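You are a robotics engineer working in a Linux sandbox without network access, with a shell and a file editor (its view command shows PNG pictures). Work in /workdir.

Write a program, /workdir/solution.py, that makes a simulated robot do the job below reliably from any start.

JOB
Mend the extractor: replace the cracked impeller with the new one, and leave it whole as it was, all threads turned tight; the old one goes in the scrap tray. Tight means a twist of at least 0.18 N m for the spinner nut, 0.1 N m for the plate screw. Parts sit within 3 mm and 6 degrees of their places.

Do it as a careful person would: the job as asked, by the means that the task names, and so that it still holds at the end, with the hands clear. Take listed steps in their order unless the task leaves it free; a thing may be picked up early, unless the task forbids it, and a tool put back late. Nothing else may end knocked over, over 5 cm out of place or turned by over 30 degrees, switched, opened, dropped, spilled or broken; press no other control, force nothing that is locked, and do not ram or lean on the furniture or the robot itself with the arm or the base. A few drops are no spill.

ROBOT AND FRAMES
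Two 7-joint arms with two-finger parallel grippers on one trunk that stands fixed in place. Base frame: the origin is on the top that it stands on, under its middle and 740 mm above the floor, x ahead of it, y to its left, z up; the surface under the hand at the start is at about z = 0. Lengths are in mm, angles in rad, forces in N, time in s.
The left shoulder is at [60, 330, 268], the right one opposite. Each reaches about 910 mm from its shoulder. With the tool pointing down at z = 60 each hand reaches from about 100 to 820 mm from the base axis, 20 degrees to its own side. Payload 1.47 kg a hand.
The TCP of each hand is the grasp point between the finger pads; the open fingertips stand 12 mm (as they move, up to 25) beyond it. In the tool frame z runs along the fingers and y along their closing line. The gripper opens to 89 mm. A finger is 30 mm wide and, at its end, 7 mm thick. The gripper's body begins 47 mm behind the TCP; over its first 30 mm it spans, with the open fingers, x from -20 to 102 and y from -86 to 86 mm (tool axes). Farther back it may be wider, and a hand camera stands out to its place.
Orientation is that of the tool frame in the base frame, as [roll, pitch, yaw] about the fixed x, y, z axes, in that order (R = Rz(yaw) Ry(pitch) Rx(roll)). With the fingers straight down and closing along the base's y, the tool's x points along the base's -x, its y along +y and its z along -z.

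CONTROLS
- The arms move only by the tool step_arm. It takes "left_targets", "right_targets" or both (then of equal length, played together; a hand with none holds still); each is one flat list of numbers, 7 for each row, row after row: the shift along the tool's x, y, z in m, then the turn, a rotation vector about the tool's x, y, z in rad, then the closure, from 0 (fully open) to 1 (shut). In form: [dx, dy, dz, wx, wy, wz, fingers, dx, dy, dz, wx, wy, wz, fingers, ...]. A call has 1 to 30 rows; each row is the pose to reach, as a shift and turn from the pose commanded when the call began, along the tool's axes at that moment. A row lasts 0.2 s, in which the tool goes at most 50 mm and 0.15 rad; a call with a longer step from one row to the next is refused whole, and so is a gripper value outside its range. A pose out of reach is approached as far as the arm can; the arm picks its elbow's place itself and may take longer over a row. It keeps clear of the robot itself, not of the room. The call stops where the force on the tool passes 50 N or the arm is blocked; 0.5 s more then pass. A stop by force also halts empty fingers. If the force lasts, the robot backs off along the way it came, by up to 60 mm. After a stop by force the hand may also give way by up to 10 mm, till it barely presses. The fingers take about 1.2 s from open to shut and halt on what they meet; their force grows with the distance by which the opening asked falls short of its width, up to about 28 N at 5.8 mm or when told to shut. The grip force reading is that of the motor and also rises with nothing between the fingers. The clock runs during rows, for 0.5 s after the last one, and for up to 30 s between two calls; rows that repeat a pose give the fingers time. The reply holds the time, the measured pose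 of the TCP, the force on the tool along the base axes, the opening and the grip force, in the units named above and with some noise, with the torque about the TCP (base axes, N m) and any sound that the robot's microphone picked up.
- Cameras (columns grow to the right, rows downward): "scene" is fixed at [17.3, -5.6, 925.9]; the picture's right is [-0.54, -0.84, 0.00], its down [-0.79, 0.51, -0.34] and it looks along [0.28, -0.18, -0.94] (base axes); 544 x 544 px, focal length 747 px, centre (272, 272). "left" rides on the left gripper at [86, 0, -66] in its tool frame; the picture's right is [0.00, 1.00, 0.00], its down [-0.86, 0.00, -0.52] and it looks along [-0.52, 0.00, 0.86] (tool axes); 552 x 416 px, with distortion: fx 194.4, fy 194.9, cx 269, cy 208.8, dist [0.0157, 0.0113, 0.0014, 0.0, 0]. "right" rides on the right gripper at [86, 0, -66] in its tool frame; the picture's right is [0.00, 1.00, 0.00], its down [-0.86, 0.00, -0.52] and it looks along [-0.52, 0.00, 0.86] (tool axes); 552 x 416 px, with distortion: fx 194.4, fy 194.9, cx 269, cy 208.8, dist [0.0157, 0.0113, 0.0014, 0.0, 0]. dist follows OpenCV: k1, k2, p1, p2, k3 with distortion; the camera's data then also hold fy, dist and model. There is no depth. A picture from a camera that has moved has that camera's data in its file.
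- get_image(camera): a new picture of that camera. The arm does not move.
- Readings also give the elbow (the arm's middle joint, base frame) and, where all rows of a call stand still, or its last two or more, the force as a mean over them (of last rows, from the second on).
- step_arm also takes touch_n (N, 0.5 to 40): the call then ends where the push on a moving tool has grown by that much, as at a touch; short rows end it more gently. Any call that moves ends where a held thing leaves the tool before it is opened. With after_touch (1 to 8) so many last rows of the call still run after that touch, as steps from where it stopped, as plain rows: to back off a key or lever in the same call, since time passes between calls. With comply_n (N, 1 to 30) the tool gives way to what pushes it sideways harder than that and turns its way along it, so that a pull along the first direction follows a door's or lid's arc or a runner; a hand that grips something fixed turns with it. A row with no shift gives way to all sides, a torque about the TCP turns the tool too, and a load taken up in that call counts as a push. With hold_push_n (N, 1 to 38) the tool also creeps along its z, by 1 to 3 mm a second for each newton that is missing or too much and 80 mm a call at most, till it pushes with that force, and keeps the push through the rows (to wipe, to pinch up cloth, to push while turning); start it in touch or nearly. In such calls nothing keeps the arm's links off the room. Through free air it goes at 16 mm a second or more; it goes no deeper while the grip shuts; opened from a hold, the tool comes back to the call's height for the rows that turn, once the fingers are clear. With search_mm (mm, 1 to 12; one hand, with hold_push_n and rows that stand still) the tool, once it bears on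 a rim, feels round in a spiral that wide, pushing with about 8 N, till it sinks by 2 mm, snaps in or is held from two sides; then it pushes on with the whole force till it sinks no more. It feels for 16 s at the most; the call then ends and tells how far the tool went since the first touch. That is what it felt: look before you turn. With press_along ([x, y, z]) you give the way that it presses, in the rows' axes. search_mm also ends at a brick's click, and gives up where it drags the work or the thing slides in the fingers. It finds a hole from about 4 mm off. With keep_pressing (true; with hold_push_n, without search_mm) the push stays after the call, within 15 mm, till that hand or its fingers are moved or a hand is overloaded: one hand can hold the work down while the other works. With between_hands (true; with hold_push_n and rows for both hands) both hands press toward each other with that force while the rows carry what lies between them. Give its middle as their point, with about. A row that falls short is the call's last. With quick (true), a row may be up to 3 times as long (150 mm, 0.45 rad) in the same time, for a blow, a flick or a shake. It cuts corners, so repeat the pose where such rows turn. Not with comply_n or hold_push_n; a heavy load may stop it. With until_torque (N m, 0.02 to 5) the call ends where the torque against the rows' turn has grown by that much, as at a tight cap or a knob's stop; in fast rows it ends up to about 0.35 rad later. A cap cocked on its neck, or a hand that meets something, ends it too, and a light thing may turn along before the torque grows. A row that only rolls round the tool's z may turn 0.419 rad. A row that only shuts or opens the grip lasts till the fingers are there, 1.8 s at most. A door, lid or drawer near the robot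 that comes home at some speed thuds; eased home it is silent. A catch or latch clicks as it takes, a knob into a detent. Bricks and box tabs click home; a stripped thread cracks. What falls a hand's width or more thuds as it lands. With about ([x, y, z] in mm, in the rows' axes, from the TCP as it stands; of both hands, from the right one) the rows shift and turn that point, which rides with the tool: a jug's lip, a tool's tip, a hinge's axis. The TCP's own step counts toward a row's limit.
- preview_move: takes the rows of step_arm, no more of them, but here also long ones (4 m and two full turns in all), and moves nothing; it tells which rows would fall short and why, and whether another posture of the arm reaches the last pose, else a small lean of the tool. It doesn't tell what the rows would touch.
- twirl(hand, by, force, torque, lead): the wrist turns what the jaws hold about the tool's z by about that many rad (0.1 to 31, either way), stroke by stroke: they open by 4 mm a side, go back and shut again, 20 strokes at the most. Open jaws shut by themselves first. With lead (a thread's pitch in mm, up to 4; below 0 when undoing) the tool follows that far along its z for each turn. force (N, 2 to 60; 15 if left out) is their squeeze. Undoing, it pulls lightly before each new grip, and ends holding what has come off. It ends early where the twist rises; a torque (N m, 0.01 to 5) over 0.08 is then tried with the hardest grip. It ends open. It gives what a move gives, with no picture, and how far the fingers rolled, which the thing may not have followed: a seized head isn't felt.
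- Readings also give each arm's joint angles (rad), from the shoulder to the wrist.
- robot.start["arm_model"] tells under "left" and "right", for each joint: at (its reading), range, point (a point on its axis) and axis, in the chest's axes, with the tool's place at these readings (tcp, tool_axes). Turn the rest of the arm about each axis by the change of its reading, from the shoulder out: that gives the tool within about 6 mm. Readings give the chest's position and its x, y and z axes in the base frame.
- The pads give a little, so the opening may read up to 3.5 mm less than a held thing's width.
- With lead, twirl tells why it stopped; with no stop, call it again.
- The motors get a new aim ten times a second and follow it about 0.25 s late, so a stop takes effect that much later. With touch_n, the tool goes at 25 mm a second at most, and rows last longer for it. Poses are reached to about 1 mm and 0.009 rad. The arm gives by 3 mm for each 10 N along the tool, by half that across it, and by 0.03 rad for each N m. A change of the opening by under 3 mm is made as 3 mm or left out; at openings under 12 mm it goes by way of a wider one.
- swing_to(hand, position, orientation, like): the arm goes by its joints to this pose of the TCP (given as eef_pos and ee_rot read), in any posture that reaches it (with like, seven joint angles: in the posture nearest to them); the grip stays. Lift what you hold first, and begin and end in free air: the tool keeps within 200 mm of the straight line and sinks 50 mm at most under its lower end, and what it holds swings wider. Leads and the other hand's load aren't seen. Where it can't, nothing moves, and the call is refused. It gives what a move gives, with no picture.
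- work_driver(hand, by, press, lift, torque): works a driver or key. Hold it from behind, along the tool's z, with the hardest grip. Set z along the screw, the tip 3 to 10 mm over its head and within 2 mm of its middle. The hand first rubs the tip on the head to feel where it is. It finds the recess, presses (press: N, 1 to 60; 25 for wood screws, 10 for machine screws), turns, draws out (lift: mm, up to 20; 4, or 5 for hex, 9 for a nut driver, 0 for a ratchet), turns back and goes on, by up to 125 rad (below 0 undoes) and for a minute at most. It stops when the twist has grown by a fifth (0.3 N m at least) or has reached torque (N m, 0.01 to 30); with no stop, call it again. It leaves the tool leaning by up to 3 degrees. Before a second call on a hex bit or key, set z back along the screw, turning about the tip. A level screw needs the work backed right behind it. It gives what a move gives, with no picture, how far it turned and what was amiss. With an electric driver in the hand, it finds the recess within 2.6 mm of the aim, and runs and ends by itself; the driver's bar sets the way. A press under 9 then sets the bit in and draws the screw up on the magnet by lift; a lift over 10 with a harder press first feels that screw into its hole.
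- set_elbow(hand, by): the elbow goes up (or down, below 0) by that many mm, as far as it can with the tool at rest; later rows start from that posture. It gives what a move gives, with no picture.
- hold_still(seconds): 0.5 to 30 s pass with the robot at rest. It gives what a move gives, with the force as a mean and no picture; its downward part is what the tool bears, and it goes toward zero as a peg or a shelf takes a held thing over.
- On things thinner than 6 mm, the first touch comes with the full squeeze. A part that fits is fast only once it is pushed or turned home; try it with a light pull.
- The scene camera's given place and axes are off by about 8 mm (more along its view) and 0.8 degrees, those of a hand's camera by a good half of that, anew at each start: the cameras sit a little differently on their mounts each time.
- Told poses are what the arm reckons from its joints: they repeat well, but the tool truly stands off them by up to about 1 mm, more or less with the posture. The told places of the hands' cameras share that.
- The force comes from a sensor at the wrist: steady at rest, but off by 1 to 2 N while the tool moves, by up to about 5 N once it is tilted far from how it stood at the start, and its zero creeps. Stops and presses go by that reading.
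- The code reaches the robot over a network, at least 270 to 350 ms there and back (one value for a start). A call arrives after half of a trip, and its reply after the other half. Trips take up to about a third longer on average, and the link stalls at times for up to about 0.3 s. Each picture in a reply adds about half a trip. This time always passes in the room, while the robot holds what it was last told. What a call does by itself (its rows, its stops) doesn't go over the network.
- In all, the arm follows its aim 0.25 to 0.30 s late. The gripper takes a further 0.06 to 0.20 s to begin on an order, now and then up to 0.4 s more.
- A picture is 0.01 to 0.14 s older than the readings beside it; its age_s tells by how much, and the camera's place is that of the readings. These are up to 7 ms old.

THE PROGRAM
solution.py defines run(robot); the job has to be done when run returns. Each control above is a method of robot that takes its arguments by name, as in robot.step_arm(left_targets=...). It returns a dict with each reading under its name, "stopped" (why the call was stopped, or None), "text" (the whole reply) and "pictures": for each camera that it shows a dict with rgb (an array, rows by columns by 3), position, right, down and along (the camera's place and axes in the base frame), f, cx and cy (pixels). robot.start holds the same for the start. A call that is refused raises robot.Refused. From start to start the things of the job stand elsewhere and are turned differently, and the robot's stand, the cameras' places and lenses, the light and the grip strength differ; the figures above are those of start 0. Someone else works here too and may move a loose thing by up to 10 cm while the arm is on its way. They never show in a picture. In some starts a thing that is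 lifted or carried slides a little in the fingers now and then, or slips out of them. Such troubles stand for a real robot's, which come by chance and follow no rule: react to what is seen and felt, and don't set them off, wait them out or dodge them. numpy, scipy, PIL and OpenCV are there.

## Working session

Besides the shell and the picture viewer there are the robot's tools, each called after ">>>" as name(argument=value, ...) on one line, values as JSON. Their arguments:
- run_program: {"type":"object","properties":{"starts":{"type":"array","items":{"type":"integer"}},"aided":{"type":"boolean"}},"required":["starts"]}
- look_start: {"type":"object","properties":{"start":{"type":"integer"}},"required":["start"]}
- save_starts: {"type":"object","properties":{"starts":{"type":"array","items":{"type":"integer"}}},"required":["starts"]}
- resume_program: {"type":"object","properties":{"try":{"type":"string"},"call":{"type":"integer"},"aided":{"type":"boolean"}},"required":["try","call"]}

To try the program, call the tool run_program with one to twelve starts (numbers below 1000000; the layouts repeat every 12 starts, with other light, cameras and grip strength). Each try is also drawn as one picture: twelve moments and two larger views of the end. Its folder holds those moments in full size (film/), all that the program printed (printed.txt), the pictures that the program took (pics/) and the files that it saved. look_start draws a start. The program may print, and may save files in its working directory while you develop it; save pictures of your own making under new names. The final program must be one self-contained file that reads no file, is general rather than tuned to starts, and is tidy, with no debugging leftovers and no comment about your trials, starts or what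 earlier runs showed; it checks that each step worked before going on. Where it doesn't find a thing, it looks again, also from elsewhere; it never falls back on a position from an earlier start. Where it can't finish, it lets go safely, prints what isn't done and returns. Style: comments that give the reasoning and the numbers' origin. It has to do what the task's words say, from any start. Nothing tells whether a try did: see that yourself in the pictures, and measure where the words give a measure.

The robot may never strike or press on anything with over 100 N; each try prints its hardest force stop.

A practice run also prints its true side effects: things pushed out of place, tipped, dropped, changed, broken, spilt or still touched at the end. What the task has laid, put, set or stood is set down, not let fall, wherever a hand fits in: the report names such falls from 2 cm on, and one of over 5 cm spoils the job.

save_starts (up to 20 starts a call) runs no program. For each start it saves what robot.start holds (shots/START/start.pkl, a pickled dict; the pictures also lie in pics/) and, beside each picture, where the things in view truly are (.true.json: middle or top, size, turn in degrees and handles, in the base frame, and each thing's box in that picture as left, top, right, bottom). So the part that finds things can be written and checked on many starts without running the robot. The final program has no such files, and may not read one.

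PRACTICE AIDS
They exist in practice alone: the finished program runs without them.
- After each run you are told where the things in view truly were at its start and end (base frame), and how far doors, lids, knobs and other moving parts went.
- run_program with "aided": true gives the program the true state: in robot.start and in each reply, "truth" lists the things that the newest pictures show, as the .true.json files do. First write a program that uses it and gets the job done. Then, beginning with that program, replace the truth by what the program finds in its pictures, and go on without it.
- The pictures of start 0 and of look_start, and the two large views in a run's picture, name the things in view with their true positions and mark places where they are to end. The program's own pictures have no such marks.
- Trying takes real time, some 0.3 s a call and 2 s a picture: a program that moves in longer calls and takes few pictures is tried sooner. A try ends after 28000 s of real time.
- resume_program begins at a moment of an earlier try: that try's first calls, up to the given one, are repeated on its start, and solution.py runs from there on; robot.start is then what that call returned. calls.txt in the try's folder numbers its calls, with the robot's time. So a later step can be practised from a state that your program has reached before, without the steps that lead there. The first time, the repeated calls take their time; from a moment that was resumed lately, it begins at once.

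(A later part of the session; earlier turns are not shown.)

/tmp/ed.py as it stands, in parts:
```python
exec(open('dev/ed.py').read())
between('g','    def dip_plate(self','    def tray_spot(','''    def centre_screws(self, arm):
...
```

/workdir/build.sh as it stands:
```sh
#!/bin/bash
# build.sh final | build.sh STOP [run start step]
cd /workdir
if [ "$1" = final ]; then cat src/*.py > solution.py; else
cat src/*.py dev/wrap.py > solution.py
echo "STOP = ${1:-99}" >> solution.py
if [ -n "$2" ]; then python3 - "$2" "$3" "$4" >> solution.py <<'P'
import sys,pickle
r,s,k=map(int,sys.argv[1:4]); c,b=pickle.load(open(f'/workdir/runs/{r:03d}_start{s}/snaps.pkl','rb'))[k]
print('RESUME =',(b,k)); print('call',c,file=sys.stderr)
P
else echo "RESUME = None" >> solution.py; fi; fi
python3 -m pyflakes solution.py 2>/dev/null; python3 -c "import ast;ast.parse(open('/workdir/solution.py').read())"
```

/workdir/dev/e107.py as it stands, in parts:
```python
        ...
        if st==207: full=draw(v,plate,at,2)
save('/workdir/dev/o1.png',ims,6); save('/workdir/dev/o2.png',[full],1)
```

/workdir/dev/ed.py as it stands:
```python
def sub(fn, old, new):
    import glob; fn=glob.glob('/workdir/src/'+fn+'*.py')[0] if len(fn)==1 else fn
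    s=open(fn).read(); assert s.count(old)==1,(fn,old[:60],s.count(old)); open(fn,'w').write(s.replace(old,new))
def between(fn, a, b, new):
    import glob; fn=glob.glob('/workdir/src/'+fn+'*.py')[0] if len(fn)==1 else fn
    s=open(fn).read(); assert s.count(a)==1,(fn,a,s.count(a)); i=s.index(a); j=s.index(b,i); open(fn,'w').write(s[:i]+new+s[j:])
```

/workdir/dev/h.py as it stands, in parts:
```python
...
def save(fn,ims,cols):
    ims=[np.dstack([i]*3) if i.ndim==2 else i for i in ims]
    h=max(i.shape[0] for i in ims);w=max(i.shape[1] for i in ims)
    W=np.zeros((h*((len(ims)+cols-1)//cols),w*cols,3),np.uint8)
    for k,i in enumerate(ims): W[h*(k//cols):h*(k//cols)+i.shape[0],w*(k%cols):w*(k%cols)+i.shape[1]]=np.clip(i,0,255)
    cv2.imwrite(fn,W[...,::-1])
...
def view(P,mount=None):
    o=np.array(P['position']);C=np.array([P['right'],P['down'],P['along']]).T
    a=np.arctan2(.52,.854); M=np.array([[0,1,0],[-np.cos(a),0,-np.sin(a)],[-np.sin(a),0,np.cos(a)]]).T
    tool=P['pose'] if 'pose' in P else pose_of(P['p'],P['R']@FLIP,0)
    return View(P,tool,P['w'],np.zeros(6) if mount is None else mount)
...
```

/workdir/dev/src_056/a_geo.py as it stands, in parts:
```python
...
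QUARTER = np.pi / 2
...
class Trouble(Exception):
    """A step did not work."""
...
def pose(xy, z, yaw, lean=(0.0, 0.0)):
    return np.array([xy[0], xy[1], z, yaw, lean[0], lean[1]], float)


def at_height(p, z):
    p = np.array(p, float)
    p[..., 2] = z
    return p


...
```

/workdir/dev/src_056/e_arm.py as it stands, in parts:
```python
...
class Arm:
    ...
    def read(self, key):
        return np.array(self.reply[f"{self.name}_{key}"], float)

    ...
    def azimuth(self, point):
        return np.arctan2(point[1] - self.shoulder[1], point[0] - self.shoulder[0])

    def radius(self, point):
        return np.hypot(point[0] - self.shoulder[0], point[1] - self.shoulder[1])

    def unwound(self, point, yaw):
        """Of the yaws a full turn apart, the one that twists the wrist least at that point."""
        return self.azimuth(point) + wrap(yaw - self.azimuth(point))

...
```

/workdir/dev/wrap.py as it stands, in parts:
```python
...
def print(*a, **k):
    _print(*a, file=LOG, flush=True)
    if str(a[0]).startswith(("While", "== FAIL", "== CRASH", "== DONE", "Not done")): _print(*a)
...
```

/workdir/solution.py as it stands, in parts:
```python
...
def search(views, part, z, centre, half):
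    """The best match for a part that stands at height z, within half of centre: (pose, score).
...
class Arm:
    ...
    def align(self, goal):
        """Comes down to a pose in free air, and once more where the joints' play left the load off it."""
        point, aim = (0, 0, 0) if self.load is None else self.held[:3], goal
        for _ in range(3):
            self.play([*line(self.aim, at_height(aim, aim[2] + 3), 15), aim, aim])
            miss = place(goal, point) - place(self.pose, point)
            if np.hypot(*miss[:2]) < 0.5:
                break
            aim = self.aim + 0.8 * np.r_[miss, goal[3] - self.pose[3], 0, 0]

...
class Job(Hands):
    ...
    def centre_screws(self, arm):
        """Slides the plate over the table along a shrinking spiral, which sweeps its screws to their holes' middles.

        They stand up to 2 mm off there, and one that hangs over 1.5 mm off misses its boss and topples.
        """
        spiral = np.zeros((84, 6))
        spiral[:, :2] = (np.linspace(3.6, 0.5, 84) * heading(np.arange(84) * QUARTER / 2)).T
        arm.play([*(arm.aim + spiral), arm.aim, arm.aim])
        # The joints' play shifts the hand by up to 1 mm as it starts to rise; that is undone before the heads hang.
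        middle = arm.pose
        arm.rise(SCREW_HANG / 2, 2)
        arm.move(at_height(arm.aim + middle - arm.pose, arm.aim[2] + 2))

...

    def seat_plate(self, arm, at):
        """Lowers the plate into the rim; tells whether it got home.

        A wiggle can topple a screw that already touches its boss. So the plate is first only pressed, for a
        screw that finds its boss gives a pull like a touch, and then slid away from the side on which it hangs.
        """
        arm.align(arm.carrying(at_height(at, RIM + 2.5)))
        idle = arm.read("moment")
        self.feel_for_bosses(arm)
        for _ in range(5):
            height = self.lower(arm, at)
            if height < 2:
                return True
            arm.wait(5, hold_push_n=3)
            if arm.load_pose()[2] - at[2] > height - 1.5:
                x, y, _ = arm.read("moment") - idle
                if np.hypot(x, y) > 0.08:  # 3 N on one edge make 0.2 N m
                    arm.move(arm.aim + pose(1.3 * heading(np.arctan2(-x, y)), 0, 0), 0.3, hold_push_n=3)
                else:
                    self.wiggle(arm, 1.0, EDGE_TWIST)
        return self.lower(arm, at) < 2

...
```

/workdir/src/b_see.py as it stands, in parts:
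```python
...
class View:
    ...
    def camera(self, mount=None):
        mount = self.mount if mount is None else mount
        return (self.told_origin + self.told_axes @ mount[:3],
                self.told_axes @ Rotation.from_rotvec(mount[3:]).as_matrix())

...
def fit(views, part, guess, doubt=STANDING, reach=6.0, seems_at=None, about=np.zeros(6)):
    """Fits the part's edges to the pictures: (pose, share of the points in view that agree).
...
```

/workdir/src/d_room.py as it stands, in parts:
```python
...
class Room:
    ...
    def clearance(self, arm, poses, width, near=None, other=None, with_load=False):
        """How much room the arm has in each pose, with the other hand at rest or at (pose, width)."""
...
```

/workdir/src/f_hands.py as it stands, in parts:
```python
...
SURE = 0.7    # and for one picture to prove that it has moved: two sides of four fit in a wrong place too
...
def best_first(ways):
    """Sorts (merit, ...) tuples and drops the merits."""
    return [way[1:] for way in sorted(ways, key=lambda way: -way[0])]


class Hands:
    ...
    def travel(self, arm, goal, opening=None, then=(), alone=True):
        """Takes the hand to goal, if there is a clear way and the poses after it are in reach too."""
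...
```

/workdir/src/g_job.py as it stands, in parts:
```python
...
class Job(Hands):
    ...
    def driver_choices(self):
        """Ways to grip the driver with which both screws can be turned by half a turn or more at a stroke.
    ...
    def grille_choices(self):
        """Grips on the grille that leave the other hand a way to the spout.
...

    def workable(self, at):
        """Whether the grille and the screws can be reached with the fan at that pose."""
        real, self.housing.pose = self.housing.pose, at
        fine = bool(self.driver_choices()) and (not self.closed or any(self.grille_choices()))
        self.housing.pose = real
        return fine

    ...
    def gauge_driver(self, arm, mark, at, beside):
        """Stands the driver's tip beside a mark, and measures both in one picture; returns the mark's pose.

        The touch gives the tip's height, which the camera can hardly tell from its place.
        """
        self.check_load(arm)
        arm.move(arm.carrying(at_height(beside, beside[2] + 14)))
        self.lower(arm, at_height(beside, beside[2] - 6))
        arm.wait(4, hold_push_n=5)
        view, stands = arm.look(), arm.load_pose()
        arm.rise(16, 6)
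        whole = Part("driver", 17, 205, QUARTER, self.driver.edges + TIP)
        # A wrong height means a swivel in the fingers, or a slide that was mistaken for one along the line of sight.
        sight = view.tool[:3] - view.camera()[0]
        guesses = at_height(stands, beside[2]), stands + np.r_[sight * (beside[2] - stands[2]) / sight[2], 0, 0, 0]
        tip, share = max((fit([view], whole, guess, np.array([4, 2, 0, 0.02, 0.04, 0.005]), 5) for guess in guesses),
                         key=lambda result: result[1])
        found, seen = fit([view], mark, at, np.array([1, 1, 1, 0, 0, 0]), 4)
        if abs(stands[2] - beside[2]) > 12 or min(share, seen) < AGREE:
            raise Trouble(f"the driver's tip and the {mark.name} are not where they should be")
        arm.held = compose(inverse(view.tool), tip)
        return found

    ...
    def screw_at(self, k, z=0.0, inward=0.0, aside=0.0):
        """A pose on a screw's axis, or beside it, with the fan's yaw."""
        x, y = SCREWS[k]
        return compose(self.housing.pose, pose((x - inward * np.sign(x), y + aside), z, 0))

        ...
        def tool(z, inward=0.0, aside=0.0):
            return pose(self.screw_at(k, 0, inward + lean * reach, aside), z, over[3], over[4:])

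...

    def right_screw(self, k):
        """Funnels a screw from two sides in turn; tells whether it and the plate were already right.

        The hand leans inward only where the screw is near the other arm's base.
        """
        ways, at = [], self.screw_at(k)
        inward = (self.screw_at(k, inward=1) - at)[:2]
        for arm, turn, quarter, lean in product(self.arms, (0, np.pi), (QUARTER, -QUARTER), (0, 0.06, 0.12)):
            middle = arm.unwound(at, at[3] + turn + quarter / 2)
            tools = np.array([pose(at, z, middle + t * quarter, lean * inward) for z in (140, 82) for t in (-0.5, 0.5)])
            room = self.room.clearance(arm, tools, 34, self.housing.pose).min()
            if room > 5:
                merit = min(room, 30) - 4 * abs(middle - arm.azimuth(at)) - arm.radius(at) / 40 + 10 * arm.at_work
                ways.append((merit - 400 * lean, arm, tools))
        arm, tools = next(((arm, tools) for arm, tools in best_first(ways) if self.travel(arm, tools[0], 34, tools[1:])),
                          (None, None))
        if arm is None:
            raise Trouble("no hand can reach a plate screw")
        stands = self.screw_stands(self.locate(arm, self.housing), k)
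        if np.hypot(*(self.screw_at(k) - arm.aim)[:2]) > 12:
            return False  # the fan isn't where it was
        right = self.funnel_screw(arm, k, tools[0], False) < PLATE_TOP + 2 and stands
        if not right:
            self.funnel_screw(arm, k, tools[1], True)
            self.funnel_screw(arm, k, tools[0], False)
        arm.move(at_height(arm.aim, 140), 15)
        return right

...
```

```bash
cd /workdir && cat > /tmp/p.py <<'E'
exec(open('dev/ed.py').read())
between('g',"        # A wrong height means a swivel","        found, seen = fit([view], mark",'''        # A wrong height may also be a slide in the fingers that the camera took for one along its line of sight.
        sight = view.tool[:3] - view.camera()[0]
        back = np.r_[sight * (beside[2] - stands[2]) / sight[2], 0, 0, 0]
        play = np.array([4, 2, 0, 0.02, 0.04, 0.005])
        tip, share = max((fit([view], whole, at_height(stands + part * back, beside[2]), play, 5) for part in (0, 0.3, 0.6)),
                         key=lambda result: min(result[1], SURE))
''')
between('g',"    def right_screw(self, k):","        if arm is None:\n            raise Trouble(\"no hand can reach a plate screw",'''    def right_screw(self, k):
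        """Funnels a screw from two sides in turn; tells whether it and the plate were already right."""
        arm, tools = next(((arm, tools) for arm, tools in self.funnel_choices(k)
                           if self.travel(arm, tools[0], 34, tools[1:])), (None, None))
''')
sub('g',"    def workable(self, at):",'''    def funnel_choices(self, k):
        """Ways (arm, poses over and at a screw) to close the fingers first across the fan's radius, then along it.

        The hand leans toward the fan's middle only where the screw is near the other arm's base.
        """
        found, at = [], self.screw_at(k)
        inward = (self.screw_at(k, inward=1) - at)[:2]
        for arm, turn, quarter, lean in product(self.arms, (0, np.pi), (QUARTER, -QUARTER), (0, 0.06, 0.12)):
            middle = arm.unwound(at, at[3] + turn + quarter / 2)
            tools = np.array([pose(at, z, middle + t * quarter, lean * inward) for z in (140, 82) for t in (-0.5, 0.5)])
            room = self.room.clearance(arm, tools, 34, self.housing.pose).min()
            if room > 5:
                merit = min(room, 30) - 4 * abs(middle - arm.azimuth(at)) - arm.radius(at) / 40 + 10 * arm.at_work
                found.append((merit - 400 * lean, arm, tools))
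        return best_first(found)

    def workable(self, at):''')
sub('g',"        fine = bool(self.driver_choices()) and (not self.closed or any(self.grille_choices()))",
        "        fine = (all(map(self.funnel_choices, (0, 1))) and bool(self.driver_choices())\n                and (not self.closed or any(self.grille_choices())))")
E
python3 /tmp/p.py; (python3 dev/dry.py 54 192 193 194 195 196 197 > /tmp/d1 2>&1 & python3 dev/dry.py 54 198 199 200 201 202 203 > /tmp/d2 2>&1; wait); cat /tmp/d1 /tmp/d2 | cut -c1-250
```

```text
192 0 ok cpu 5 gri:l @320,160 dri:r q3 q3 pla:l @420,340 nut:r @340,-60 old:l(0.12) new:l nut:l pla:l dri:r q3 q3 gri:l
While undoing the plate screws: no hand can reach the driver.
193 1 ok cpu 10 gri:r @300,240 dri:r(0.15) q3 q3 pla:r(0.12) @520,-440 nut:l @280,-220 old:r(0.12) new:r(0.12) nut:l pla:r(0.12) dri:r(0.15) q3 q3 gri:l
While undoing the plate screws: no hand can reach the driver.
194 2 ok cpu 8 gri:r @240,260 dri:r(0.30) q3 q3 pla:r @500,-380 nut:r @300,0 old:r new:r nut:r pla:r dri:r(0.30) q3 q3 gri:r
195 3 ok cpu 5 gri:r @400,80 dri:r(0.30) q2 q3 pla:l @300,300 nut:l @320,-220 old:r(0.12) new:l nut:l pla:l dri:r(0.30) q2 q3 gri:r
196 4 ok cpu 6 gri:r @300,160 dri:l q3 q3 pla:l @200,540 nut:r @340,-220 old:r(0.12) new:r(0.22) nut:r pla:l dri:l q3 q3 gri:l
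197 5 ok cpu 5 gri:l @300,180 dri:r q3 q3 pla:r @400,-520 nut:r @260,-560 old:l new:r nut:r pla:r dri:r q3 q3 gri:r
198 6 ok cpu 5 gri:r @360,200 dri:r(0.15) q3 q3 pla:r @360,-500 nut:r @180,120 old:l new:r nut:r pla:r dri:r(0.15) q3 q3 gri:r
199 7 ok cpu 7 slide100,-40 gri:l(0.20) gri:l @280,440 dri:l q3 q3 pla:l @480,420 nut:l @200,-220 old:r new:r nut:l pla:l dri:l q3 q3 gri:l slide-100,40 gri:l(0.20)
200 8 ok cpu 5 gri:r @140,140 dri:r q3 q3 pla:r @400,-520 nut:r @300,-260 old:r(0.12) new:l nut:r pla:r dri:r q3 q3 gri:r
201 9 ok cpu 4 gri:l @400,480 dri:l q3 q3 pla:l @180,600 nut:l @300,220 old:l new:l(0.22) nut:l pla:l dri:l q3 q3 gri:l
202 10 ok cpu 7 slide100,0 gri:r(0.20) gri:r @300,100 dri:r(0.15) q2 q3 pla:l @300,320 nut:l @440,80 old:l new:l nut:l pla:l dri:r(0.15) q2 q3 gri:l slide-100,0 gri:r(0.20)
203 11 ok cpu 5 gri:r @220,180 dri:r(0.15) q2 q3 pla:l @380,340 nut:l @300,-20 old:r(0.12) new:l nut:l pla:l dri:r(0.15) q2 q3 gri:r
```

```bash
cd /workdir && cat > /tmp/p.py <<'E'
exec(open('dev/ed.py').read())
between('g',"        # The joints' play shifts the hand by up to 1 mm as it starts to rise","\n    def seat_plate(self","")
sub('e','''        point, aim = (0, 0, 0) if self.load is None else self.held[:3], goal
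        for _ in range(3):''','''        point, aim = (0, 0, 0) if self.load is None else self.held[:3], goal
        for _ in range(5):''')
sub('e',"and once more where the joints' play left the load off it","and again where the joints' play left the load off it")
sub('g','''        tip, share = max((fit([view], whole, at_height(stands + part * back, beside[2]), play, 5) for part in (0, 0.3, 0.6)),
                         key=lambda result: min(result[1], SURE))''','''        guesses = [at_height(stands + fraction * back, beside[2]) for fraction in (0, 0.3, 0.6)]
        tip, share = max((fit([view], whole, guess, play, 5) for guess in guesses), key=lambda result: min(result[1], SURE))''')
E
python3 /tmp/p.py; ./build.sh final; grep -n "def centre_screws" -A14 solution.py
python3 - <<'E'
import ast,re,collections
s=open('/workdir/solution.py').read(); t=ast.parse(s)
words=collections.Counter(re.findall(r'[A-Za-z_]\w*',s))
defs=set()
for n in ast.walk(t):
    if isinstance(n,(ast.FunctionDef,ast.ClassDef)): defs.add(n.name)
    if isinstance(n,ast.Name) and isinstance(n.ctx,ast.Store): defs.add(n.id)
    if isinstance(n,ast.Attribute) and isinstance(n.ctx,ast.Store): defs.add(n.attr)
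    if isinstance(n,ast.alias): defs.add(n.asname or n.name)
print('used once:',[d for d in defs if words[d]<2])
import builtins
args={a.arg for n in ast.walk(t) if isinstance(n,ast.arguments) for a in n.args+n.kwonlyargs+[x for x in (n.vararg,n.kwarg) if x]}|{n.name for n in ast.walk(t) if isinstance(n,ast.ExceptHandler)}
print('undefined:',{n.id for n in ast.walk(t) if isinstance(n,ast.Name)}-defs-args-set(dir(builtins)))
print('self attrs undefined:',{n.attr for n in ast.walk(t) if isinstance(n,ast.Attribute) and isinstance(n.value,ast.Name) and n.value.id=='self'}-defs)
print('long lines',[(i+1,len(l)) for i,l in enumerate(s.split('\n')) if len(l)>124], len(s.split('\n')))
print([l.strip()[:110] for l in s.split('\n') if re.search(r'truth|open\(|pickle|trial[s ]|layout|start \d|TODO|debug',l)])
E
cp -r src dev/src_057; md5sum solution.py
```

```text
1815:    def centre_screws(self, arm):
1816-        """Slides the plate over the table along a shrinking spiral, which sweeps its screws to their holes' middles.
1817-
1818-        They stand up to 2 mm off there, and one that hangs over 1.5 mm off misses its boss and topples.
1819-        """
1820-        spiral = np.zeros((84, 6))
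1821-        spiral[:, :2] = (np.linspace(3.6, 0.5, 84) * heading(np.arange(84) * QUARTER / 2)).T
1822-        arm.play([*(arm.aim + spiral), arm.aim, arm.aim])
1823-
1824-    def seat_plate(self, arm, at):
1825-        """Lowers the plate into the rim; tells whether it got home.
1826-
1827-        A wiggle can topple a screw that already touches its boss. So the plate is first only pressed, for a
1828-        screw that finds its boss gives a pull like a touch, and then slid away from the side on which it hangs.
1829-        """
used once: []
undefined: set()
self attrs undefined: set()
long lines [(1329, 125)] 2035
['trial = now.copy()']
b9247743540054f580747fed40ad93ef  solution.py
```

>>> run_program(starts=[218,219,220,221,222,223,224,225,226,227,228,229], aided=false)

```text
start 218: the program ran to its end; ended at 1755 s after 836 calls; force stops 0; side effects: none; picture: runs/057_start218/film.png
truly, at the start (base frame, mm): fan housing middle [193.0, -96.0, 31.0], turned -77.0 degrees; new impeller middle [158.0, 90.0, 17.0], turned -149.0 degrees; inlet plate middle [176.0, -100.0, 59.0], turned -77.0 degrees; spinner nut middle [176.0, -100.0, 52.0], turned -77.0 degrees; plate screw middle [190.0, -160.0, 51.0], turned -77.0 degrees; fan grille middle [176.0, -100.0, 73.0], turned -77.0 degrees; cracked impeller middle [176.0, -100.0, 29.0], turned -77.0 degrees; scrap tray top [313.0, -310.0, 4.0], turned -108.0 degrees; fan leaflet middle [460.0, 15.0, 133.0], turned -94.0 degrees; scrap tray middle [313.0, -310.0, 15.0], turned -108.0 degrees
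truly, at the end (base frame, mm): fan housing middle [197.0, -91.0, 31.0], turned -75.0 degrees; new impeller middle [180.0, -96.0, 29.0], turned -157.0 degrees; inlet plate middle [181.0, -96.0, 59.0], turned -75.0 degrees; spinner nut middle [181.0, -96.0, 52.0], turned 125.0 degrees; plate screw middle [197.0, -155.0, 51.0], turned 85.0 degrees; fan grille middle [181.0, -96.0, 73.0], turned -75.0 degrees; cracked impeller middle [325.0, -296.0, 21.0], turned -135.0 degrees; scrap tray top [313.0, -310.0, 4.0], turned -108.0 degrees; cross screwdriver middle [113.0, -429.0, 114.0], turned -77.0 degrees
The new impeller is in, the extractor is whole, and the cracked impeller is in the tray.

start 219: the program ran to its end; ended at 1829 s after 923 calls; force stops 0; side effects: none; picture: runs/057_start219/film.png
truly, at the start (base frame, mm): fan housing middle [184.0, -141.0, 31.0], turned -97.0 degrees; new impeller middle [214.0, 71.0, 17.0], turned 61.0 degrees; inlet plate middle [167.0, -139.0, 59.0], turned -97.0 degrees; spinner nut middle [167.0, -139.0, 52.0], turned -97.0 degrees; fan grille middle [167.0, -139.0, 73.0], turned -97.0 degrees; cracked impeller middle [167.0, -139.0, 29.0], turned -97.0 degrees; scrap tray top [239.0, -436.0, 4.0], turned -75.0 degrees; fan leaflet middle [496.0, -272.0, 133.0], turned -79.0 degrees; scrap tray middle [239.0, -436.0, 15.0], turned -75.0 degrees; cross screwdriver middle [61.0, -460.0, 114.0], turned -66.0 degrees
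truly, at the end (base frame, mm): fan housing middle [186.0, -142.0, 31.0], turned -95.0 degrees; new impeller middle [169.0, -140.0, 29.0], turned 56.0 degrees; inlet plate middle [169.0, -139.0, 59.0], turned -95.0 degrees; spinner nut middle [169.0, -140.0, 52.0], turned 167.0 degrees; plate screw middle [175.0, -79.0, 51.0], turned -7.0 degrees; plate screw middle [163.0, -201.0, 51.0], turned 32.0 degrees; fan grille middle [169.0, -140.0, 73.0], turned -95.0 degrees; cracked impeller middle [252.0, -449.0, 21.0], turned 177.0 degrees; scrap tray top [239.0, -436.0, 4.0], turned -75.0 degrees; fan leaflet middle [496.0, -272.0, 133.0], turned -79.0 degrees; cross screwdriver middle [62.0, -461.0, 114.0], turned -66.0 degrees
While undoing the plate screws: the driver has swivelled in the fingers.
While tightening the plate screws: the driver has swivelled in the fingers.
The new impeller is in, the extractor is whole, and the cracked impeller is in the tray.

start 220: the program ran to its end; ended at 1453 s after 672 calls; force stops 0; side effects: none; picture: runs/057_start220/film.png
truly, at the start (base frame, mm): fan housing middle [241.0, -50.0, 31.0], turned 51.0 degrees; new impeller middle [10.0, -165.0, 17.0], turned -151.0 degrees; inlet plate middle [255.0, -61.0, 59.0], turned 51.0 degrees; plate screw middle [293.0, -13.0, 51.0], turned 51.0 degrees; fan grille middle [255.0, -61.0, 73.0], turned 51.0 degrees; cracked impeller middle [255.0, -61.0, 29.0], turned 51.0 degrees; scrap tray top [126.0, 174.0, 4.0], turned 95.0 degrees; cross screwdriver middle [292.0, 350.0, 114.0], turned 117.0 degrees; screwdriver stand middle [299.0, 389.0, 43.0], turned 122.0 degrees; scrap tray middle [126.0, 174.0, 15.0], turned 95.0 degrees
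truly, at the end (base frame, mm): fan housing middle [244.0, -53.0, 31.0], turned 52.0 degrees; new impeller middle [258.0, -64.0, 29.0], turned 150.0 degrees; inlet plate middle [258.0, -64.0, 59.0], turned 52.0 degrees; spinner nut middle [258.0, -64.0, 52.0], turned -98.0 degrees; plate screw middle [221.0, -112.0, 51.0], turned 132.0 degrees; plate screw middle [295.0, -16.0, 51.0], turned -130.0 degrees; fan grille middle [258.0, -64.0, 73.0], turned 52.0 degrees; cracked impeller middle [118.0, 155.0, 21.0], turned -45.0 degrees; scrap tray top [126.0, 174.0, 4.0], turned 95.0 degrees; cross screwdriver middle [289.0, 348.0, 114.0], turned 108.0 degrees; screwdriver stand middle [298.0, 388.0, 43.0], turned 121.0 degrees
The new impeller is in, the extractor is whole, and the cracked impeller is in the tray.

start 221: the program ran to its end; ended at 1525 s after 751 calls; force stops 0; side effects: none; picture: runs/057_start221/film.png
truly, at the start (base frame, mm): fan housing middle [230.0, -57.0, 31.0], turned -110.0 degrees; new impeller middle [121.0, 131.0, 17.0], turned 90.0 degrees; inlet plate middle [214.0, -51.0, 59.0], turned -110.0 degrees; fan grille middle [214.0, -51.0, 73.0], turned -110.0 degrees; cracked impeller middle [214.0, -51.0, 29.0], turned -110.0 degrees; scrap tray top [241.0, -305.0, 4.0], turned -89.0 degrees; fan leaflet middle [483.0, -150.0, 133.0], turned -94.0 degrees; scrap tray middle [241.0, -305.0, 15.0], turned -89.0 degrees
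truly, at the end (base frame, mm): fan housing middle [233.0, -51.0, 31.0], turned -107.0 degrees; new impeller middle [216.0, -46.0, 29.0], turned 73.0 degrees; inlet plate middle [217.0, -46.0, 59.0], turned -107.0 degrees; spinner nut middle [216.0, -46.0, 52.0], turned 55.0 degrees; fan grille middle [216.0, -46.0, 73.0], turned -107.0 degrees; cracked impeller middle [231.0, -285.0, 21.0], turned -113.0 degrees; scrap tray top [241.0, -305.0, 4.0], turned -89.0 degrees; cross screwdriver middle [197.0, -435.0, 114.0], turned -69.0 degrees
While taking off the spinner nut: right hand: stopped in row 7 (right hand): the held thing left the tool; the commanded pose is now the measured one.
The new impeller is in, the extractor is whole, and the cracked impeller is in the tray.

start 222: the program ran to its end; ended at 1421 s after 689 calls; force stops 0; side effects: none; picture: runs/057_start222/film.png
truly, at the start (base frame, mm): fan housing middle [185.0, -31.0, 31.0], turned -36.0 degrees; inlet plate middle [175.0, -45.0, 59.0], turned -36.0 degrees; spinner nut middle [175.0, -45.0, 52.0], turned -36.0 degrees; fan grille middle [175.0, -45.0, 73.0], turned -36.0 degrees; cracked impeller middle [175.0, -45.0, 29.0], turned -36.0 degrees; scrap tray top [270.0, -271.0, 4.0], turned -83.0 degrees; fan leaflet middle [495.0, -136.0, 133.0], turned -89.0 degrees; screwdriver stand middle [170.0, -449.0, 43.0], turned -93.0 degrees; scrap tray middle [270.0, -271.0, 15.0], turned -83.0 degrees
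truly, at the end (base frame, mm): fan housing middle [185.0, -30.0, 31.0], turned -32.0 degrees; new impeller middle [176.0, -45.0, 29.0], turned -86.0 degrees; inlet plate middle [176.0, -44.0, 59.0], turned -32.0 degrees; spinner nut middle [176.0, -44.0, 52.0], turned 150.0 degrees; fan grille middle [176.0, -44.0, 73.0], turned -32.0 degrees; cracked impeller middle [259.0, -253.0, 21.0], turned -23.0 degrees; scrap tray top [270.0, -271.0, 4.0], turned -83.0 degrees; cross screwdriver middle [198.0, -419.0, 114.0], turned -77.0 degrees
The new impeller is in, the extractor is whole, and the cracked impeller is in the tray.

start 223: the program ran to its end; ended at 1451 s after 671 calls; force stops 0; side effects: none; picture: runs/057_start223/film.png
truly, at the start (base frame, mm): fan housing middle [85.0, 158.0, 31.0], turned -96.0 degrees; new impeller middle [265.0, 260.0, 17.0], turned -82.0 degrees; inlet plate middle [67.0, 160.0, 59.0], turned -96.0 degrees; fan grille middle [67.0, 160.0, 73.0], turned -96.0 degrees; scrap tray top [276.0, -66.0, 4.0], turned -104.0 degrees; fan leaflet middle [486.0, 38.0, 133.0], turned -94.0 degrees; scrap tray middle [276.0, -66.0, 15.0], turned -104.0 degrees; cross screwdriver middle [58.0, -108.0, 114.0], turned -57.0 degrees
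truly, at the end (base frame, mm): fan housing middle [85.0, 152.0, 31.0], turned -96.0 degrees; new impeller middle [69.0, 153.0, 29.0], turned -65.0 degrees; inlet plate middle [68.0, 154.0, 59.0], turned -96.0 degrees; spinner nut middle [68.0, 154.0, 52.0], turned 179.0 degrees; plate screw middle [75.0, 214.0, 51.0], turned 146.0 degrees; plate screw middle [62.0, 93.0, 51.0], turned 32.0 degrees; fan grille middle [68.0, 154.0, 73.0], turned -96.0 degrees; cracked impeller middle [277.0, -86.0, 21.0], turned -135.0 degrees; scrap tray top [276.0, -66.0, 4.0], turned -104.0 degrees
The new impeller is in, the extractor is whole, and the cracked impeller is in the tray.

start 224: the program ran to its end; ended at 1429 s after 682 calls; force stops 0; side effects: none; picture: runs/057_start224/film.png
truly, at the start (base frame, mm): fan housing middle [204.0, -123.0, 31.0], turned -44.0 degrees; new impeller middle [289.0, 82.0, 17.0], turned 147.0 degrees; inlet plate middle [192.0, -135.0, 59.0], turned -44.0 degrees; spinner nut middle [192.0, -135.0, 52.0], turned -44.0 degrees; plate screw middle [235.0, -178.0, 51.0], turned -44.0 degrees; fan grille middle [192.0, -135.0, 73.0], turned -44.0 degrees; cracked impeller middle [192.0, -135.0, 29.0], turned -44.0 degrees; scrap tray top [233.0, -438.0, 4.0], turned -102.0 degrees; fan leaflet middle [504.0, -170.0, 133.0], turned -93.0 degrees; scrap tray middle [233.0, -438.0, 15.0], turned -102.0 degrees
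truly, at the end (base frame, mm): fan housing middle [208.0, -119.0, 31.0], turned -43.0 degrees; new impeller middle [197.0, -133.0, 29.0], turned 127.0 degrees; inlet plate middle [196.0, -132.0, 59.0], turned -43.0 degrees; fan grille middle [197.0, -132.0, 73.0], turned -43.0 degrees; cracked impeller middle [237.0, -457.0, 21.0], turned -135.0 degrees; scrap tray top [233.0, -438.0, 4.0], turned -102.0 degrees
The new impeller is in, the extractor is whole, and the cracked impeller is in the tray.

start 225: the program ran to its end; ended at 1212 s after 524 calls; force stops 0; side effects: none; picture: runs/057_start225/film.png
truly, at the start (base frame, mm): fan housing middle [191.0, 111.0, 31.0], turned -97.0 degrees; new impeller middle [215.0, 406.0, 17.0], turned -167.0 degrees; inlet plate middle [174.0, 113.0, 59.0], turned -97.0 degrees; spinner nut middle [174.0, 113.0, 52.0], turned -97.0 degrees; fan grille middle [174.0, 113.0, 73.0], turned -97.0 degrees; cracked impeller middle [174.0, 113.0, 29.0], turned -97.0 degrees; scrap tray top [246.0, -119.0, 4.0], turned -89.0 degrees; fan leaflet middle [472.0, 102.0, 133.0], turned -99.0 degrees; scrap tray middle [246.0, -119.0, 15.0], turned -89.0 degrees; cross screwdriver middle [133.0, -106.0, 114.0], turned -97.0 degrees
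truly, at the end (base frame, mm): fan housing middle [188.0, 114.0, 31.0], turned -95.0 degrees; new impeller middle [215.0, 406.0, 17.0], turned -167.0 degrees; inlet plate middle [100.0, 580.0, 7.0], turned 36.0 degrees; spinner nut middle [300.0, 220.0, 10.0], turned 108.0 degrees; plate screw middle [50.0, 544.0, 9.0], turned -54.0 degrees; plate screw middle [149.0, 616.0, 9.0], turned -71.0 degrees; fan grille middle [400.0, 459.0, 16.0], turned 21.0 degrees; cracked impeller middle [189.0, 6.0, 46.0], turned -72.0 degrees; scrap tray top [246.0, -119.0, 4.0], turned -89.0 degrees; cross screwdriver middle [132.0, -107.0, 114.0], turned -76.0 degrees; fan leaflet middle [472.0, 102.0, 133.0], turned -99.0 degrees; scrap tray middle [246.0, -119.0, 15.0], turned -89.0 degrees; screwdriver stand middle [105.0, -134.0, 43.0], turned -92.0 degrees
While putting the cracked impeller in the tray: left hand: stopped in row 6 (left hand): the held thing left the tool; the commanded pose is now the measured one.
While freeing the hands: the old impeller fell and is not to be seen.
While freeing the hands: the old impeller fell and is not to be seen.
While freeing the hands: the old impeller fell and is not to be seen.
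Not done: putting the cracked impeller in the tray; putting in the new impeller; tightening the spinner nut; putting on the plate; tightening the plate screws; snapping on the grille; sliding the fan back; taking the hands clear.

start 226: the program ran to its end; ended at 1713 s after 860 calls; force stops 0; side effects: none; picture: runs/057_start226/film.png
truly, at the start (base frame, mm): fan housing middle [89.0, -154.0, 31.0], turned -87.0 degrees; new impeller middle [133.0, 2.0, 17.0], turned 165.0 degrees; inlet plate middle [72.0, -155.0, 59.0], turned -87.0 degrees; fan grille middle [72.0, -155.0, 73.0], turned -87.0 degrees; cracked impeller middle [72.0, -155.0, 29.0], turned -87.0 degrees; scrap tray top [227.0, -358.0, 4.0], turned -82.0 degrees; fan leaflet middle [437.0, -250.0, 133.0], turned -85.0 degrees; scrap tray middle [227.0, -358.0, 15.0], turned -82.0 degrees
truly, at the end (base frame, mm): fan housing middle [94.0, -157.0, 31.0], turned -86.0 degrees; new impeller middle [76.0, -158.0, 29.0], turned 102.0 degrees; inlet plate middle [77.0, -158.0, 59.0], turned -86.0 degrees; spinner nut middle [77.0, -158.0, 52.0], turned -21.0 degrees; plate screw middle [81.0, -219.0, 51.0], turned 16.0 degrees; fan grille middle [77.0, -158.0, 73.0], turned -86.0 degrees; cracked impeller middle [214.0, -339.0, 21.0], turned -68.0 degrees; scrap tray top [227.0, -358.0, 4.0], turned -82.0 degrees; fan leaflet middle [437.0, -250.0, 133.0], turned -85.0 degrees; cross screwdriver middle [69.0, -463.0, 114.0], turned -82.0 degrees
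While undoing the plate screws: the driver has swivelled in the fingers.
The new impeller is in, the extractor is whole, and the cracked impeller is in the tray.

start 227: the program ran to its end; ended at 1474 s after 745 calls; force stops 0; side effects: none; picture: runs/057_start227/film.png
truly, at the start (base frame, mm): fan housing middle [231.0, -185.0, 31.0], turned -87.0 degrees; new impeller middle [176.0, 11.0, 17.0], turned 114.0 degrees; inlet plate middle [214.0, -186.0, 59.0], turned -87.0 degrees; spinner nut middle [214.0, -186.0, 52.0], turned -87.0 degrees; plate screw middle [211.0, -125.0, 51.0], turned -87.0 degrees; plate screw middle [218.0, -247.0, 51.0], turned -87.0 degrees; fan grille middle [214.0, -186.0, 73.0], turned -87.0 degrees; cracked impeller middle [214.0, -186.0, 29.0], turned -87.0 degrees; scrap tray top [271.0, -408.0, 4.0], turned -91.0 degrees; fan leaflet middle [497.0, -119.0, 133.0], turned -84.0 degrees; scrap tray middle [271.0, -408.0, 15.0], turned -91.0 degrees; screwdriver stand middle [98.0, -518.0, 43.0], turned -82.0 degrees
truly, at the end (base frame, mm): fan housing middle [231.0, -190.0, 31.0], turned -85.0 degrees; new impeller middle [214.0, -192.0, 29.0], turned 97.0 degrees; inlet plate middle [214.0, -191.0, 59.0], turned -85.0 degrees; spinner nut middle [214.0, -192.0, 52.0], turned 61.0 degrees; plate screw middle [208.0, -131.0, 51.0], turned 169.0 degrees; plate screw middle [220.0, -253.0, 51.0], turned -175.0 degrees; fan grille middle [214.0, -192.0, 73.0], turned -85.0 degrees; cracked impeller middle [279.0, -426.0, 21.0], turned -158.0 degrees; scrap tray top [271.0, -408.0, 4.0], turned -91.0 degrees; cross screwdriver middle [122.0, -487.0, 114.0], turned -97.0 degrees
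The new impeller is in, the extractor is whole, and the cracked impeller is in the tray.

start 228: the program ran to its end; ended at 1627 s after 781 calls; force stops 0; side effects: none; picture: runs/057_start228/film.png
truly, at the start (base frame, mm): fan housing middle [237.0, -176.0, 31.0], turned -102.0 degrees; new impeller middle [190.0, 25.0, 17.0], turned -106.0 degrees; inlet plate middle [220.0, -173.0, 59.0], turned -102.0 degrees; spinner nut middle [220.0, -173.0, 52.0], turned -102.0 degrees; plate screw middle [208.0, -233.0, 51.0], turned -102.0 degrees; fan grille middle [220.0, -173.0, 73.0], turned -102.0 degrees; cracked impeller middle [220.0, -173.0, 29.0], turned -102.0 degrees; scrap tray top [234.0, -389.0, 4.0], turned -109.0 degrees; fan leaflet middle [525.0, -156.0, 133.0], turned -93.0 degrees; scrap tray middle [234.0, -389.0, 15.0], turned -109.0 degrees; screwdriver stand middle [53.0, -524.0, 43.0], turned -121.0 degrees
truly, at the end (base frame, mm): fan housing middle [237.0, -176.0, 31.0], turned -102.0 degrees; new impeller middle [220.0, -172.0, 29.0], turned -119.0 degrees; inlet plate middle [220.0, -174.0, 59.0], turned -102.0 degrees; spinner nut middle [220.0, -173.0, 52.0], turned 48.0 degrees; plate screw middle [207.0, -233.0, 51.0], turned -3.0 degrees; fan grille middle [220.0, -173.0, 73.0], turned -102.0 degrees; cracked impeller middle [232.0, -368.0, 21.0], turned 91.0 degrees; scrap tray top [234.0, -389.0, 4.0], turned -109.0 degrees; cross screwdriver middle [91.0, -513.0, 114.0], turned -125.0 degrees
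While undoing the plate screws: the driver has slid too far down the fingers.
The new impeller is in, the extractor is whole, and the cracked impeller is in the tray.

start 229: the program ran to its end; ended at 1405 s after 668 calls; force stops 0; side effects: none; picture: runs/057_start229/film.png
truly, at the start (base frame, mm): fan housing middle [175.0, -135.0, 31.0], turned -29.0 degrees; new impeller middle [182.0, 126.0, 17.0], turned -155.0 degrees; inlet plate middle [167.0, -150.0, 59.0], turned -29.0 degrees; spinner nut middle [167.0, -150.0, 52.0], turned -29.0 degrees; plate screw middle [220.0, -180.0, 51.0], turned -29.0 degrees; fan grille middle [167.0, -150.0, 73.0], turned -29.0 degrees; cracked impeller middle [167.0, -150.0, 29.0], turned -29.0 degrees; scrap tray top [322.0, -402.0, 4.0], turned -68.0 degrees; fan leaflet middle [492.0, -60.0, 133.0], turned -77.0 degrees; scrap tray middle [322.0, -402.0, 15.0], turned -68.0 degrees; screwdriver stand middle [111.0, -503.0, 43.0], turned -85.0 degrees
truly, at the end (base frame, mm): fan housing middle [175.0, -143.0, 31.0], turned -28.0 degrees; new impeller middle [167.0, -158.0, 29.0], turned -162.0 degrees; inlet plate middle [167.0, -158.0, 59.0], turned -28.0 degrees; spinner nut middle [167.0, -158.0, 52.0], turned 154.0 degrees; plate screw middle [220.0, -187.0, 51.0], turned 152.0 degrees; fan grille middle [167.0, -158.0, 73.0], turned -28.0 degrees; cracked impeller middle [337.0, -417.0, 21.0], turned -112.0 degrees; scrap tray top [322.0, -402.0, 4.0], turned -68.0 degrees; cross screwdriver middle [136.0, -472.0, 114.0], turned -80.0 degrees
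While undoing the plate screws: no hand can reach the driver.
The new impeller is in, the extractor is whole, and the cracked impeller is in the tray.
```

```bash
cd /workdir; md5sum solution.py; ls runs/057_start221 runs/057_start221/film; ls runs/057_start221/pics | wc -l; ls runs/057_start221/pics | tail -8; head -c 1500 runs/057_start221/calls.txt; echo; grep -n "until_torque" runs/057_start221/calls.txt | tail -4 | cut -c1-400; cat runs/057_start221/printed.txt
```

```text
b9247743540054f580747fed40ad93ef  solution.py
runs/057_start221:
calls.txt
film
film.png
pics
printed.txt
solution.py

runs/057_start221/film:
00_0s.png
01_54s.png
02_97s.png
03_149s.png
04_239s.png
05_375s.png
06_517s.png
07_708s.png
08_872s.png
09_1077s.png
10_1260s.png
11_1525s.png
156
781_right.json
781_right.png
783_right.json
783_right.png
787_right.json
787_right.png
796_right.json
796_right.png
1 1.1 s step_arm
2 2.5 s step_arm
3 2.9 s preview_move
4 8.9 s step_arm
5 9.3 s get_image
6 9.8 s preview_move
7 12.2 s step_arm
8 12.6 s get_image
9 13.1 s preview_move
10 18.7 s step_arm
11 19.1 s get_image
12 19.6 s preview_move
13 22.0 s step_arm
14 22.3 s get_image
15 25.8 s preview_move
16 27.7 s step_arm
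17 28.0 s preview_move
18 30.9 s step_arm
19 31.3 s get_image
20 32.8 s preview_move
21 36.6 s step_arm
22 37.0 s get_image
23 38.4 s preview_move
24 41.2 s step_arm
25 41.5 s get_image
26 42.0 s preview_move
27 45.1 s step_arm
28 45.4 s get_image
29 45.9 s preview_move
30 48.8 s step_arm
31 49.1 s get_image
32 50.9 s preview_move
33 54.2 s step_arm
34 54.5 s preview_move
35 58.0 s step_arm
36 58.3 s get_image
37 59.8 s preview_move
38 63.6 s step_arm
39 64.0 s get_image
40 65.4 s preview_move
41 68.3 s step_arm
42 68.6 s get_image
43 69.1 s preview_move
44 72.1 s step_arm
45 72.5 s get_image
46 72.9 s preview_move
47 75.8 s step_arm
48 76.1 s get_image
49 82.1 s preview_move
50 84.8 s step_arm
51 85.1 s get_image
52 87.0 s step_arm
53 90.6 s step_arm
54 92.9 s step_arm
55 93.2 s preview_move
56 96.5 s step_arm
57 100.5 s step_arm
58 102.2 s step_arm
59 103.5 s step_arm
60 104.7 s step_arm
61 107.5 s step_arm
62 107.9 s preview_move
63 111.2 s step_arm
64 114.0 s step_arm
65 115.1 s step_arm
66 115.5 s preview_move
67 118.8 s step_arm
68 119.1 s get_image
69 120.7 s step_arm
70 124.5 s step_arm
71 126.0 s step_arm
72 127.9 s step_arm
73 128.4 s preview_move
74 131.6 s 
While taking off the spinner nut: right hand: stopped in row 7 (right hand): the held thing left the tool; the commanded pose is now the measured one.
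The new impeller is in, the extractor is whole, and the cracked impeller is in the tray.
```

View /workdir/runs/057_start225/film.png

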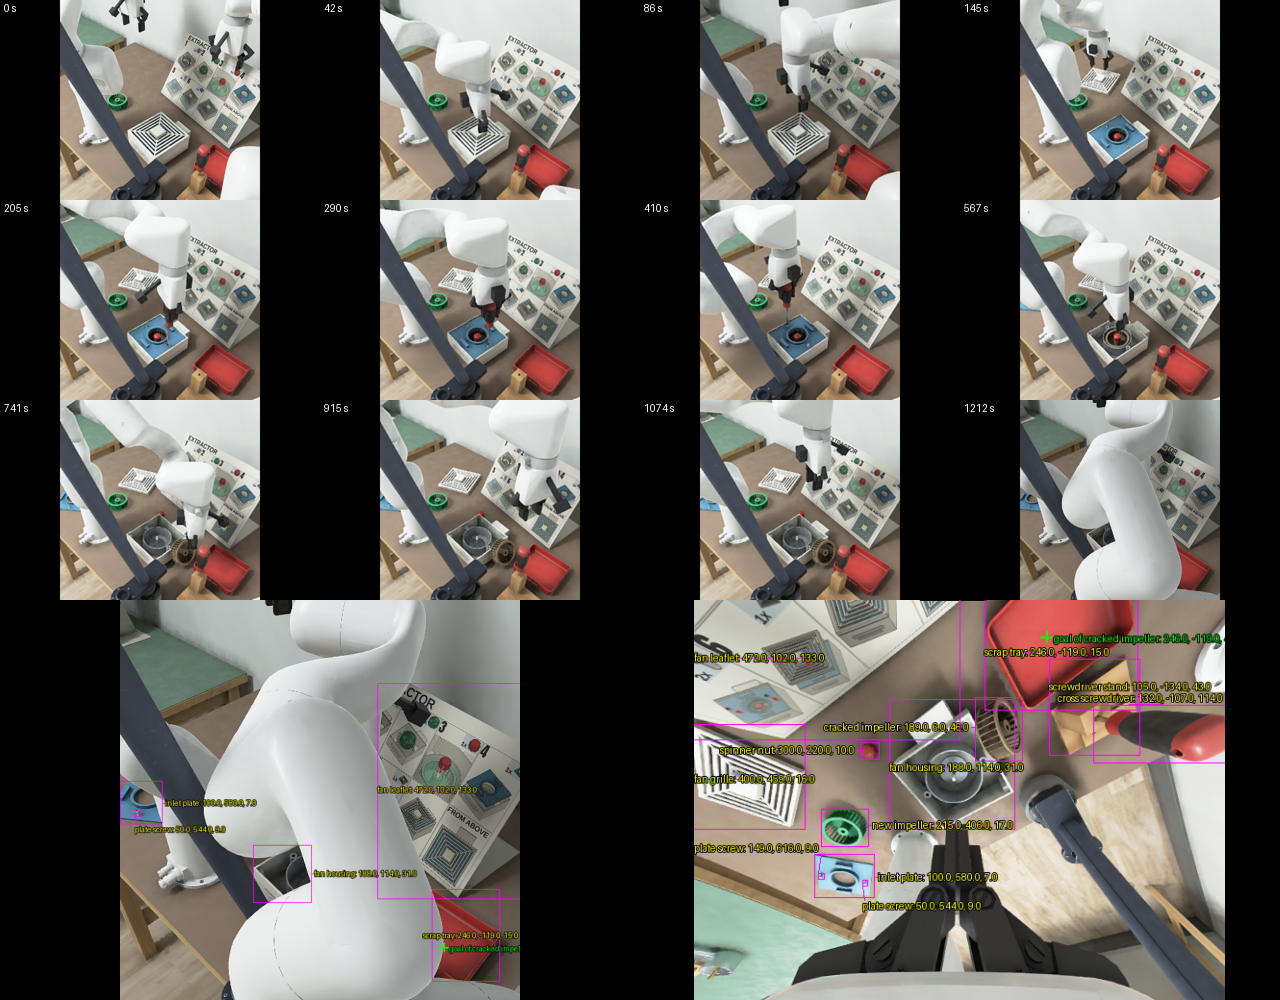

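```bash
cd /workdir && cat > dev/v57.py <<'E'
import h; from h import *
import os
ends=[];scr=[]
for st in (218,219,220,221,222,223,224,226,227,228,229):
    d=f'/workdir/runs/057_start{st}'
    f=cv2.imread(d+'/film.png')[...,::-1]
    e=cv2.resize(np.ascontiguousarray(f[600:,100:1240]),None,fx=.58,fy=.58,interpolation=cv2.INTER_AREA); cv2.putText(e,str(st),(250,25),0,.9,(255,255,255),2); ends.append(e)
    pics=sorted(glob.glob(d+'/pics/*.png'),key=lambda p:int(os.path.basename(p).split('_')[0]))
    print(st,[os.path.basename(p)[:-4] for p in pics[-8:]])
save('/workdir/dev/o1.png',ends,3)
E
python3 dev/v57.py; cat runs/057_start221/pics/796_right.json | head -c 700
```

```text
218 ['756_right', '851_right', '852_right', '856_right', '870_left', '874_left', '878_left', '887_left']
219 ['925_right', '940_right', '941_right', '945_right', '956_right', '962_right', '966_right', '974_right']
220 ['625_left', '690_left', '691_left', '695_left', '705_left', '707_left', '711_left', '719_left']
221 ['734_right', '766_right', '767_right', '771_right', '781_right', '783_right', '787_right', '796_right']
222 ['682_right', '703_right', '704_right', '708_right', '721_right', '723_right', '727_right', '736_right']
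223 ['674_left', '678_left', '689_left', '691_left', '695_left', '705_left', '720_left', '727_left']
224 ['633_right', '696_right', '697_right', '701_right', '711_right', '713_right', '717_right', '729_right']
226 ['858_right', '862_right', '874_left', '878_left', '882_left', '892_left', '909_right', '921_right']
227 ['741_right', '760_right', '761_right', '765_right', '776_right', '778_right', '782_right', '790_right']
228 ['729_right', '793_right', '794_right', '798_right', '808_right', '811_right', '818_left', '830_left']
229 ['617_right', '680_right', '681_right', '685_right', '699_left', '702_left', '706_left', '714_left']
{"position": [240.1, 36.1, 187.6], "right": [0.9586, -0.2847, 0.0005], "down": [-0.2435, -0.819, 0.5195], "along": [-0.1475, -0.4981, -0.8545], "f": 194.4, "cx": 269.0, "cy": 208.8, "fy": 194.9, "dist": [0.0157, 0.0113, 0.0014, 0.0, 0], "model": "radial", "age_s": 0.04}
```

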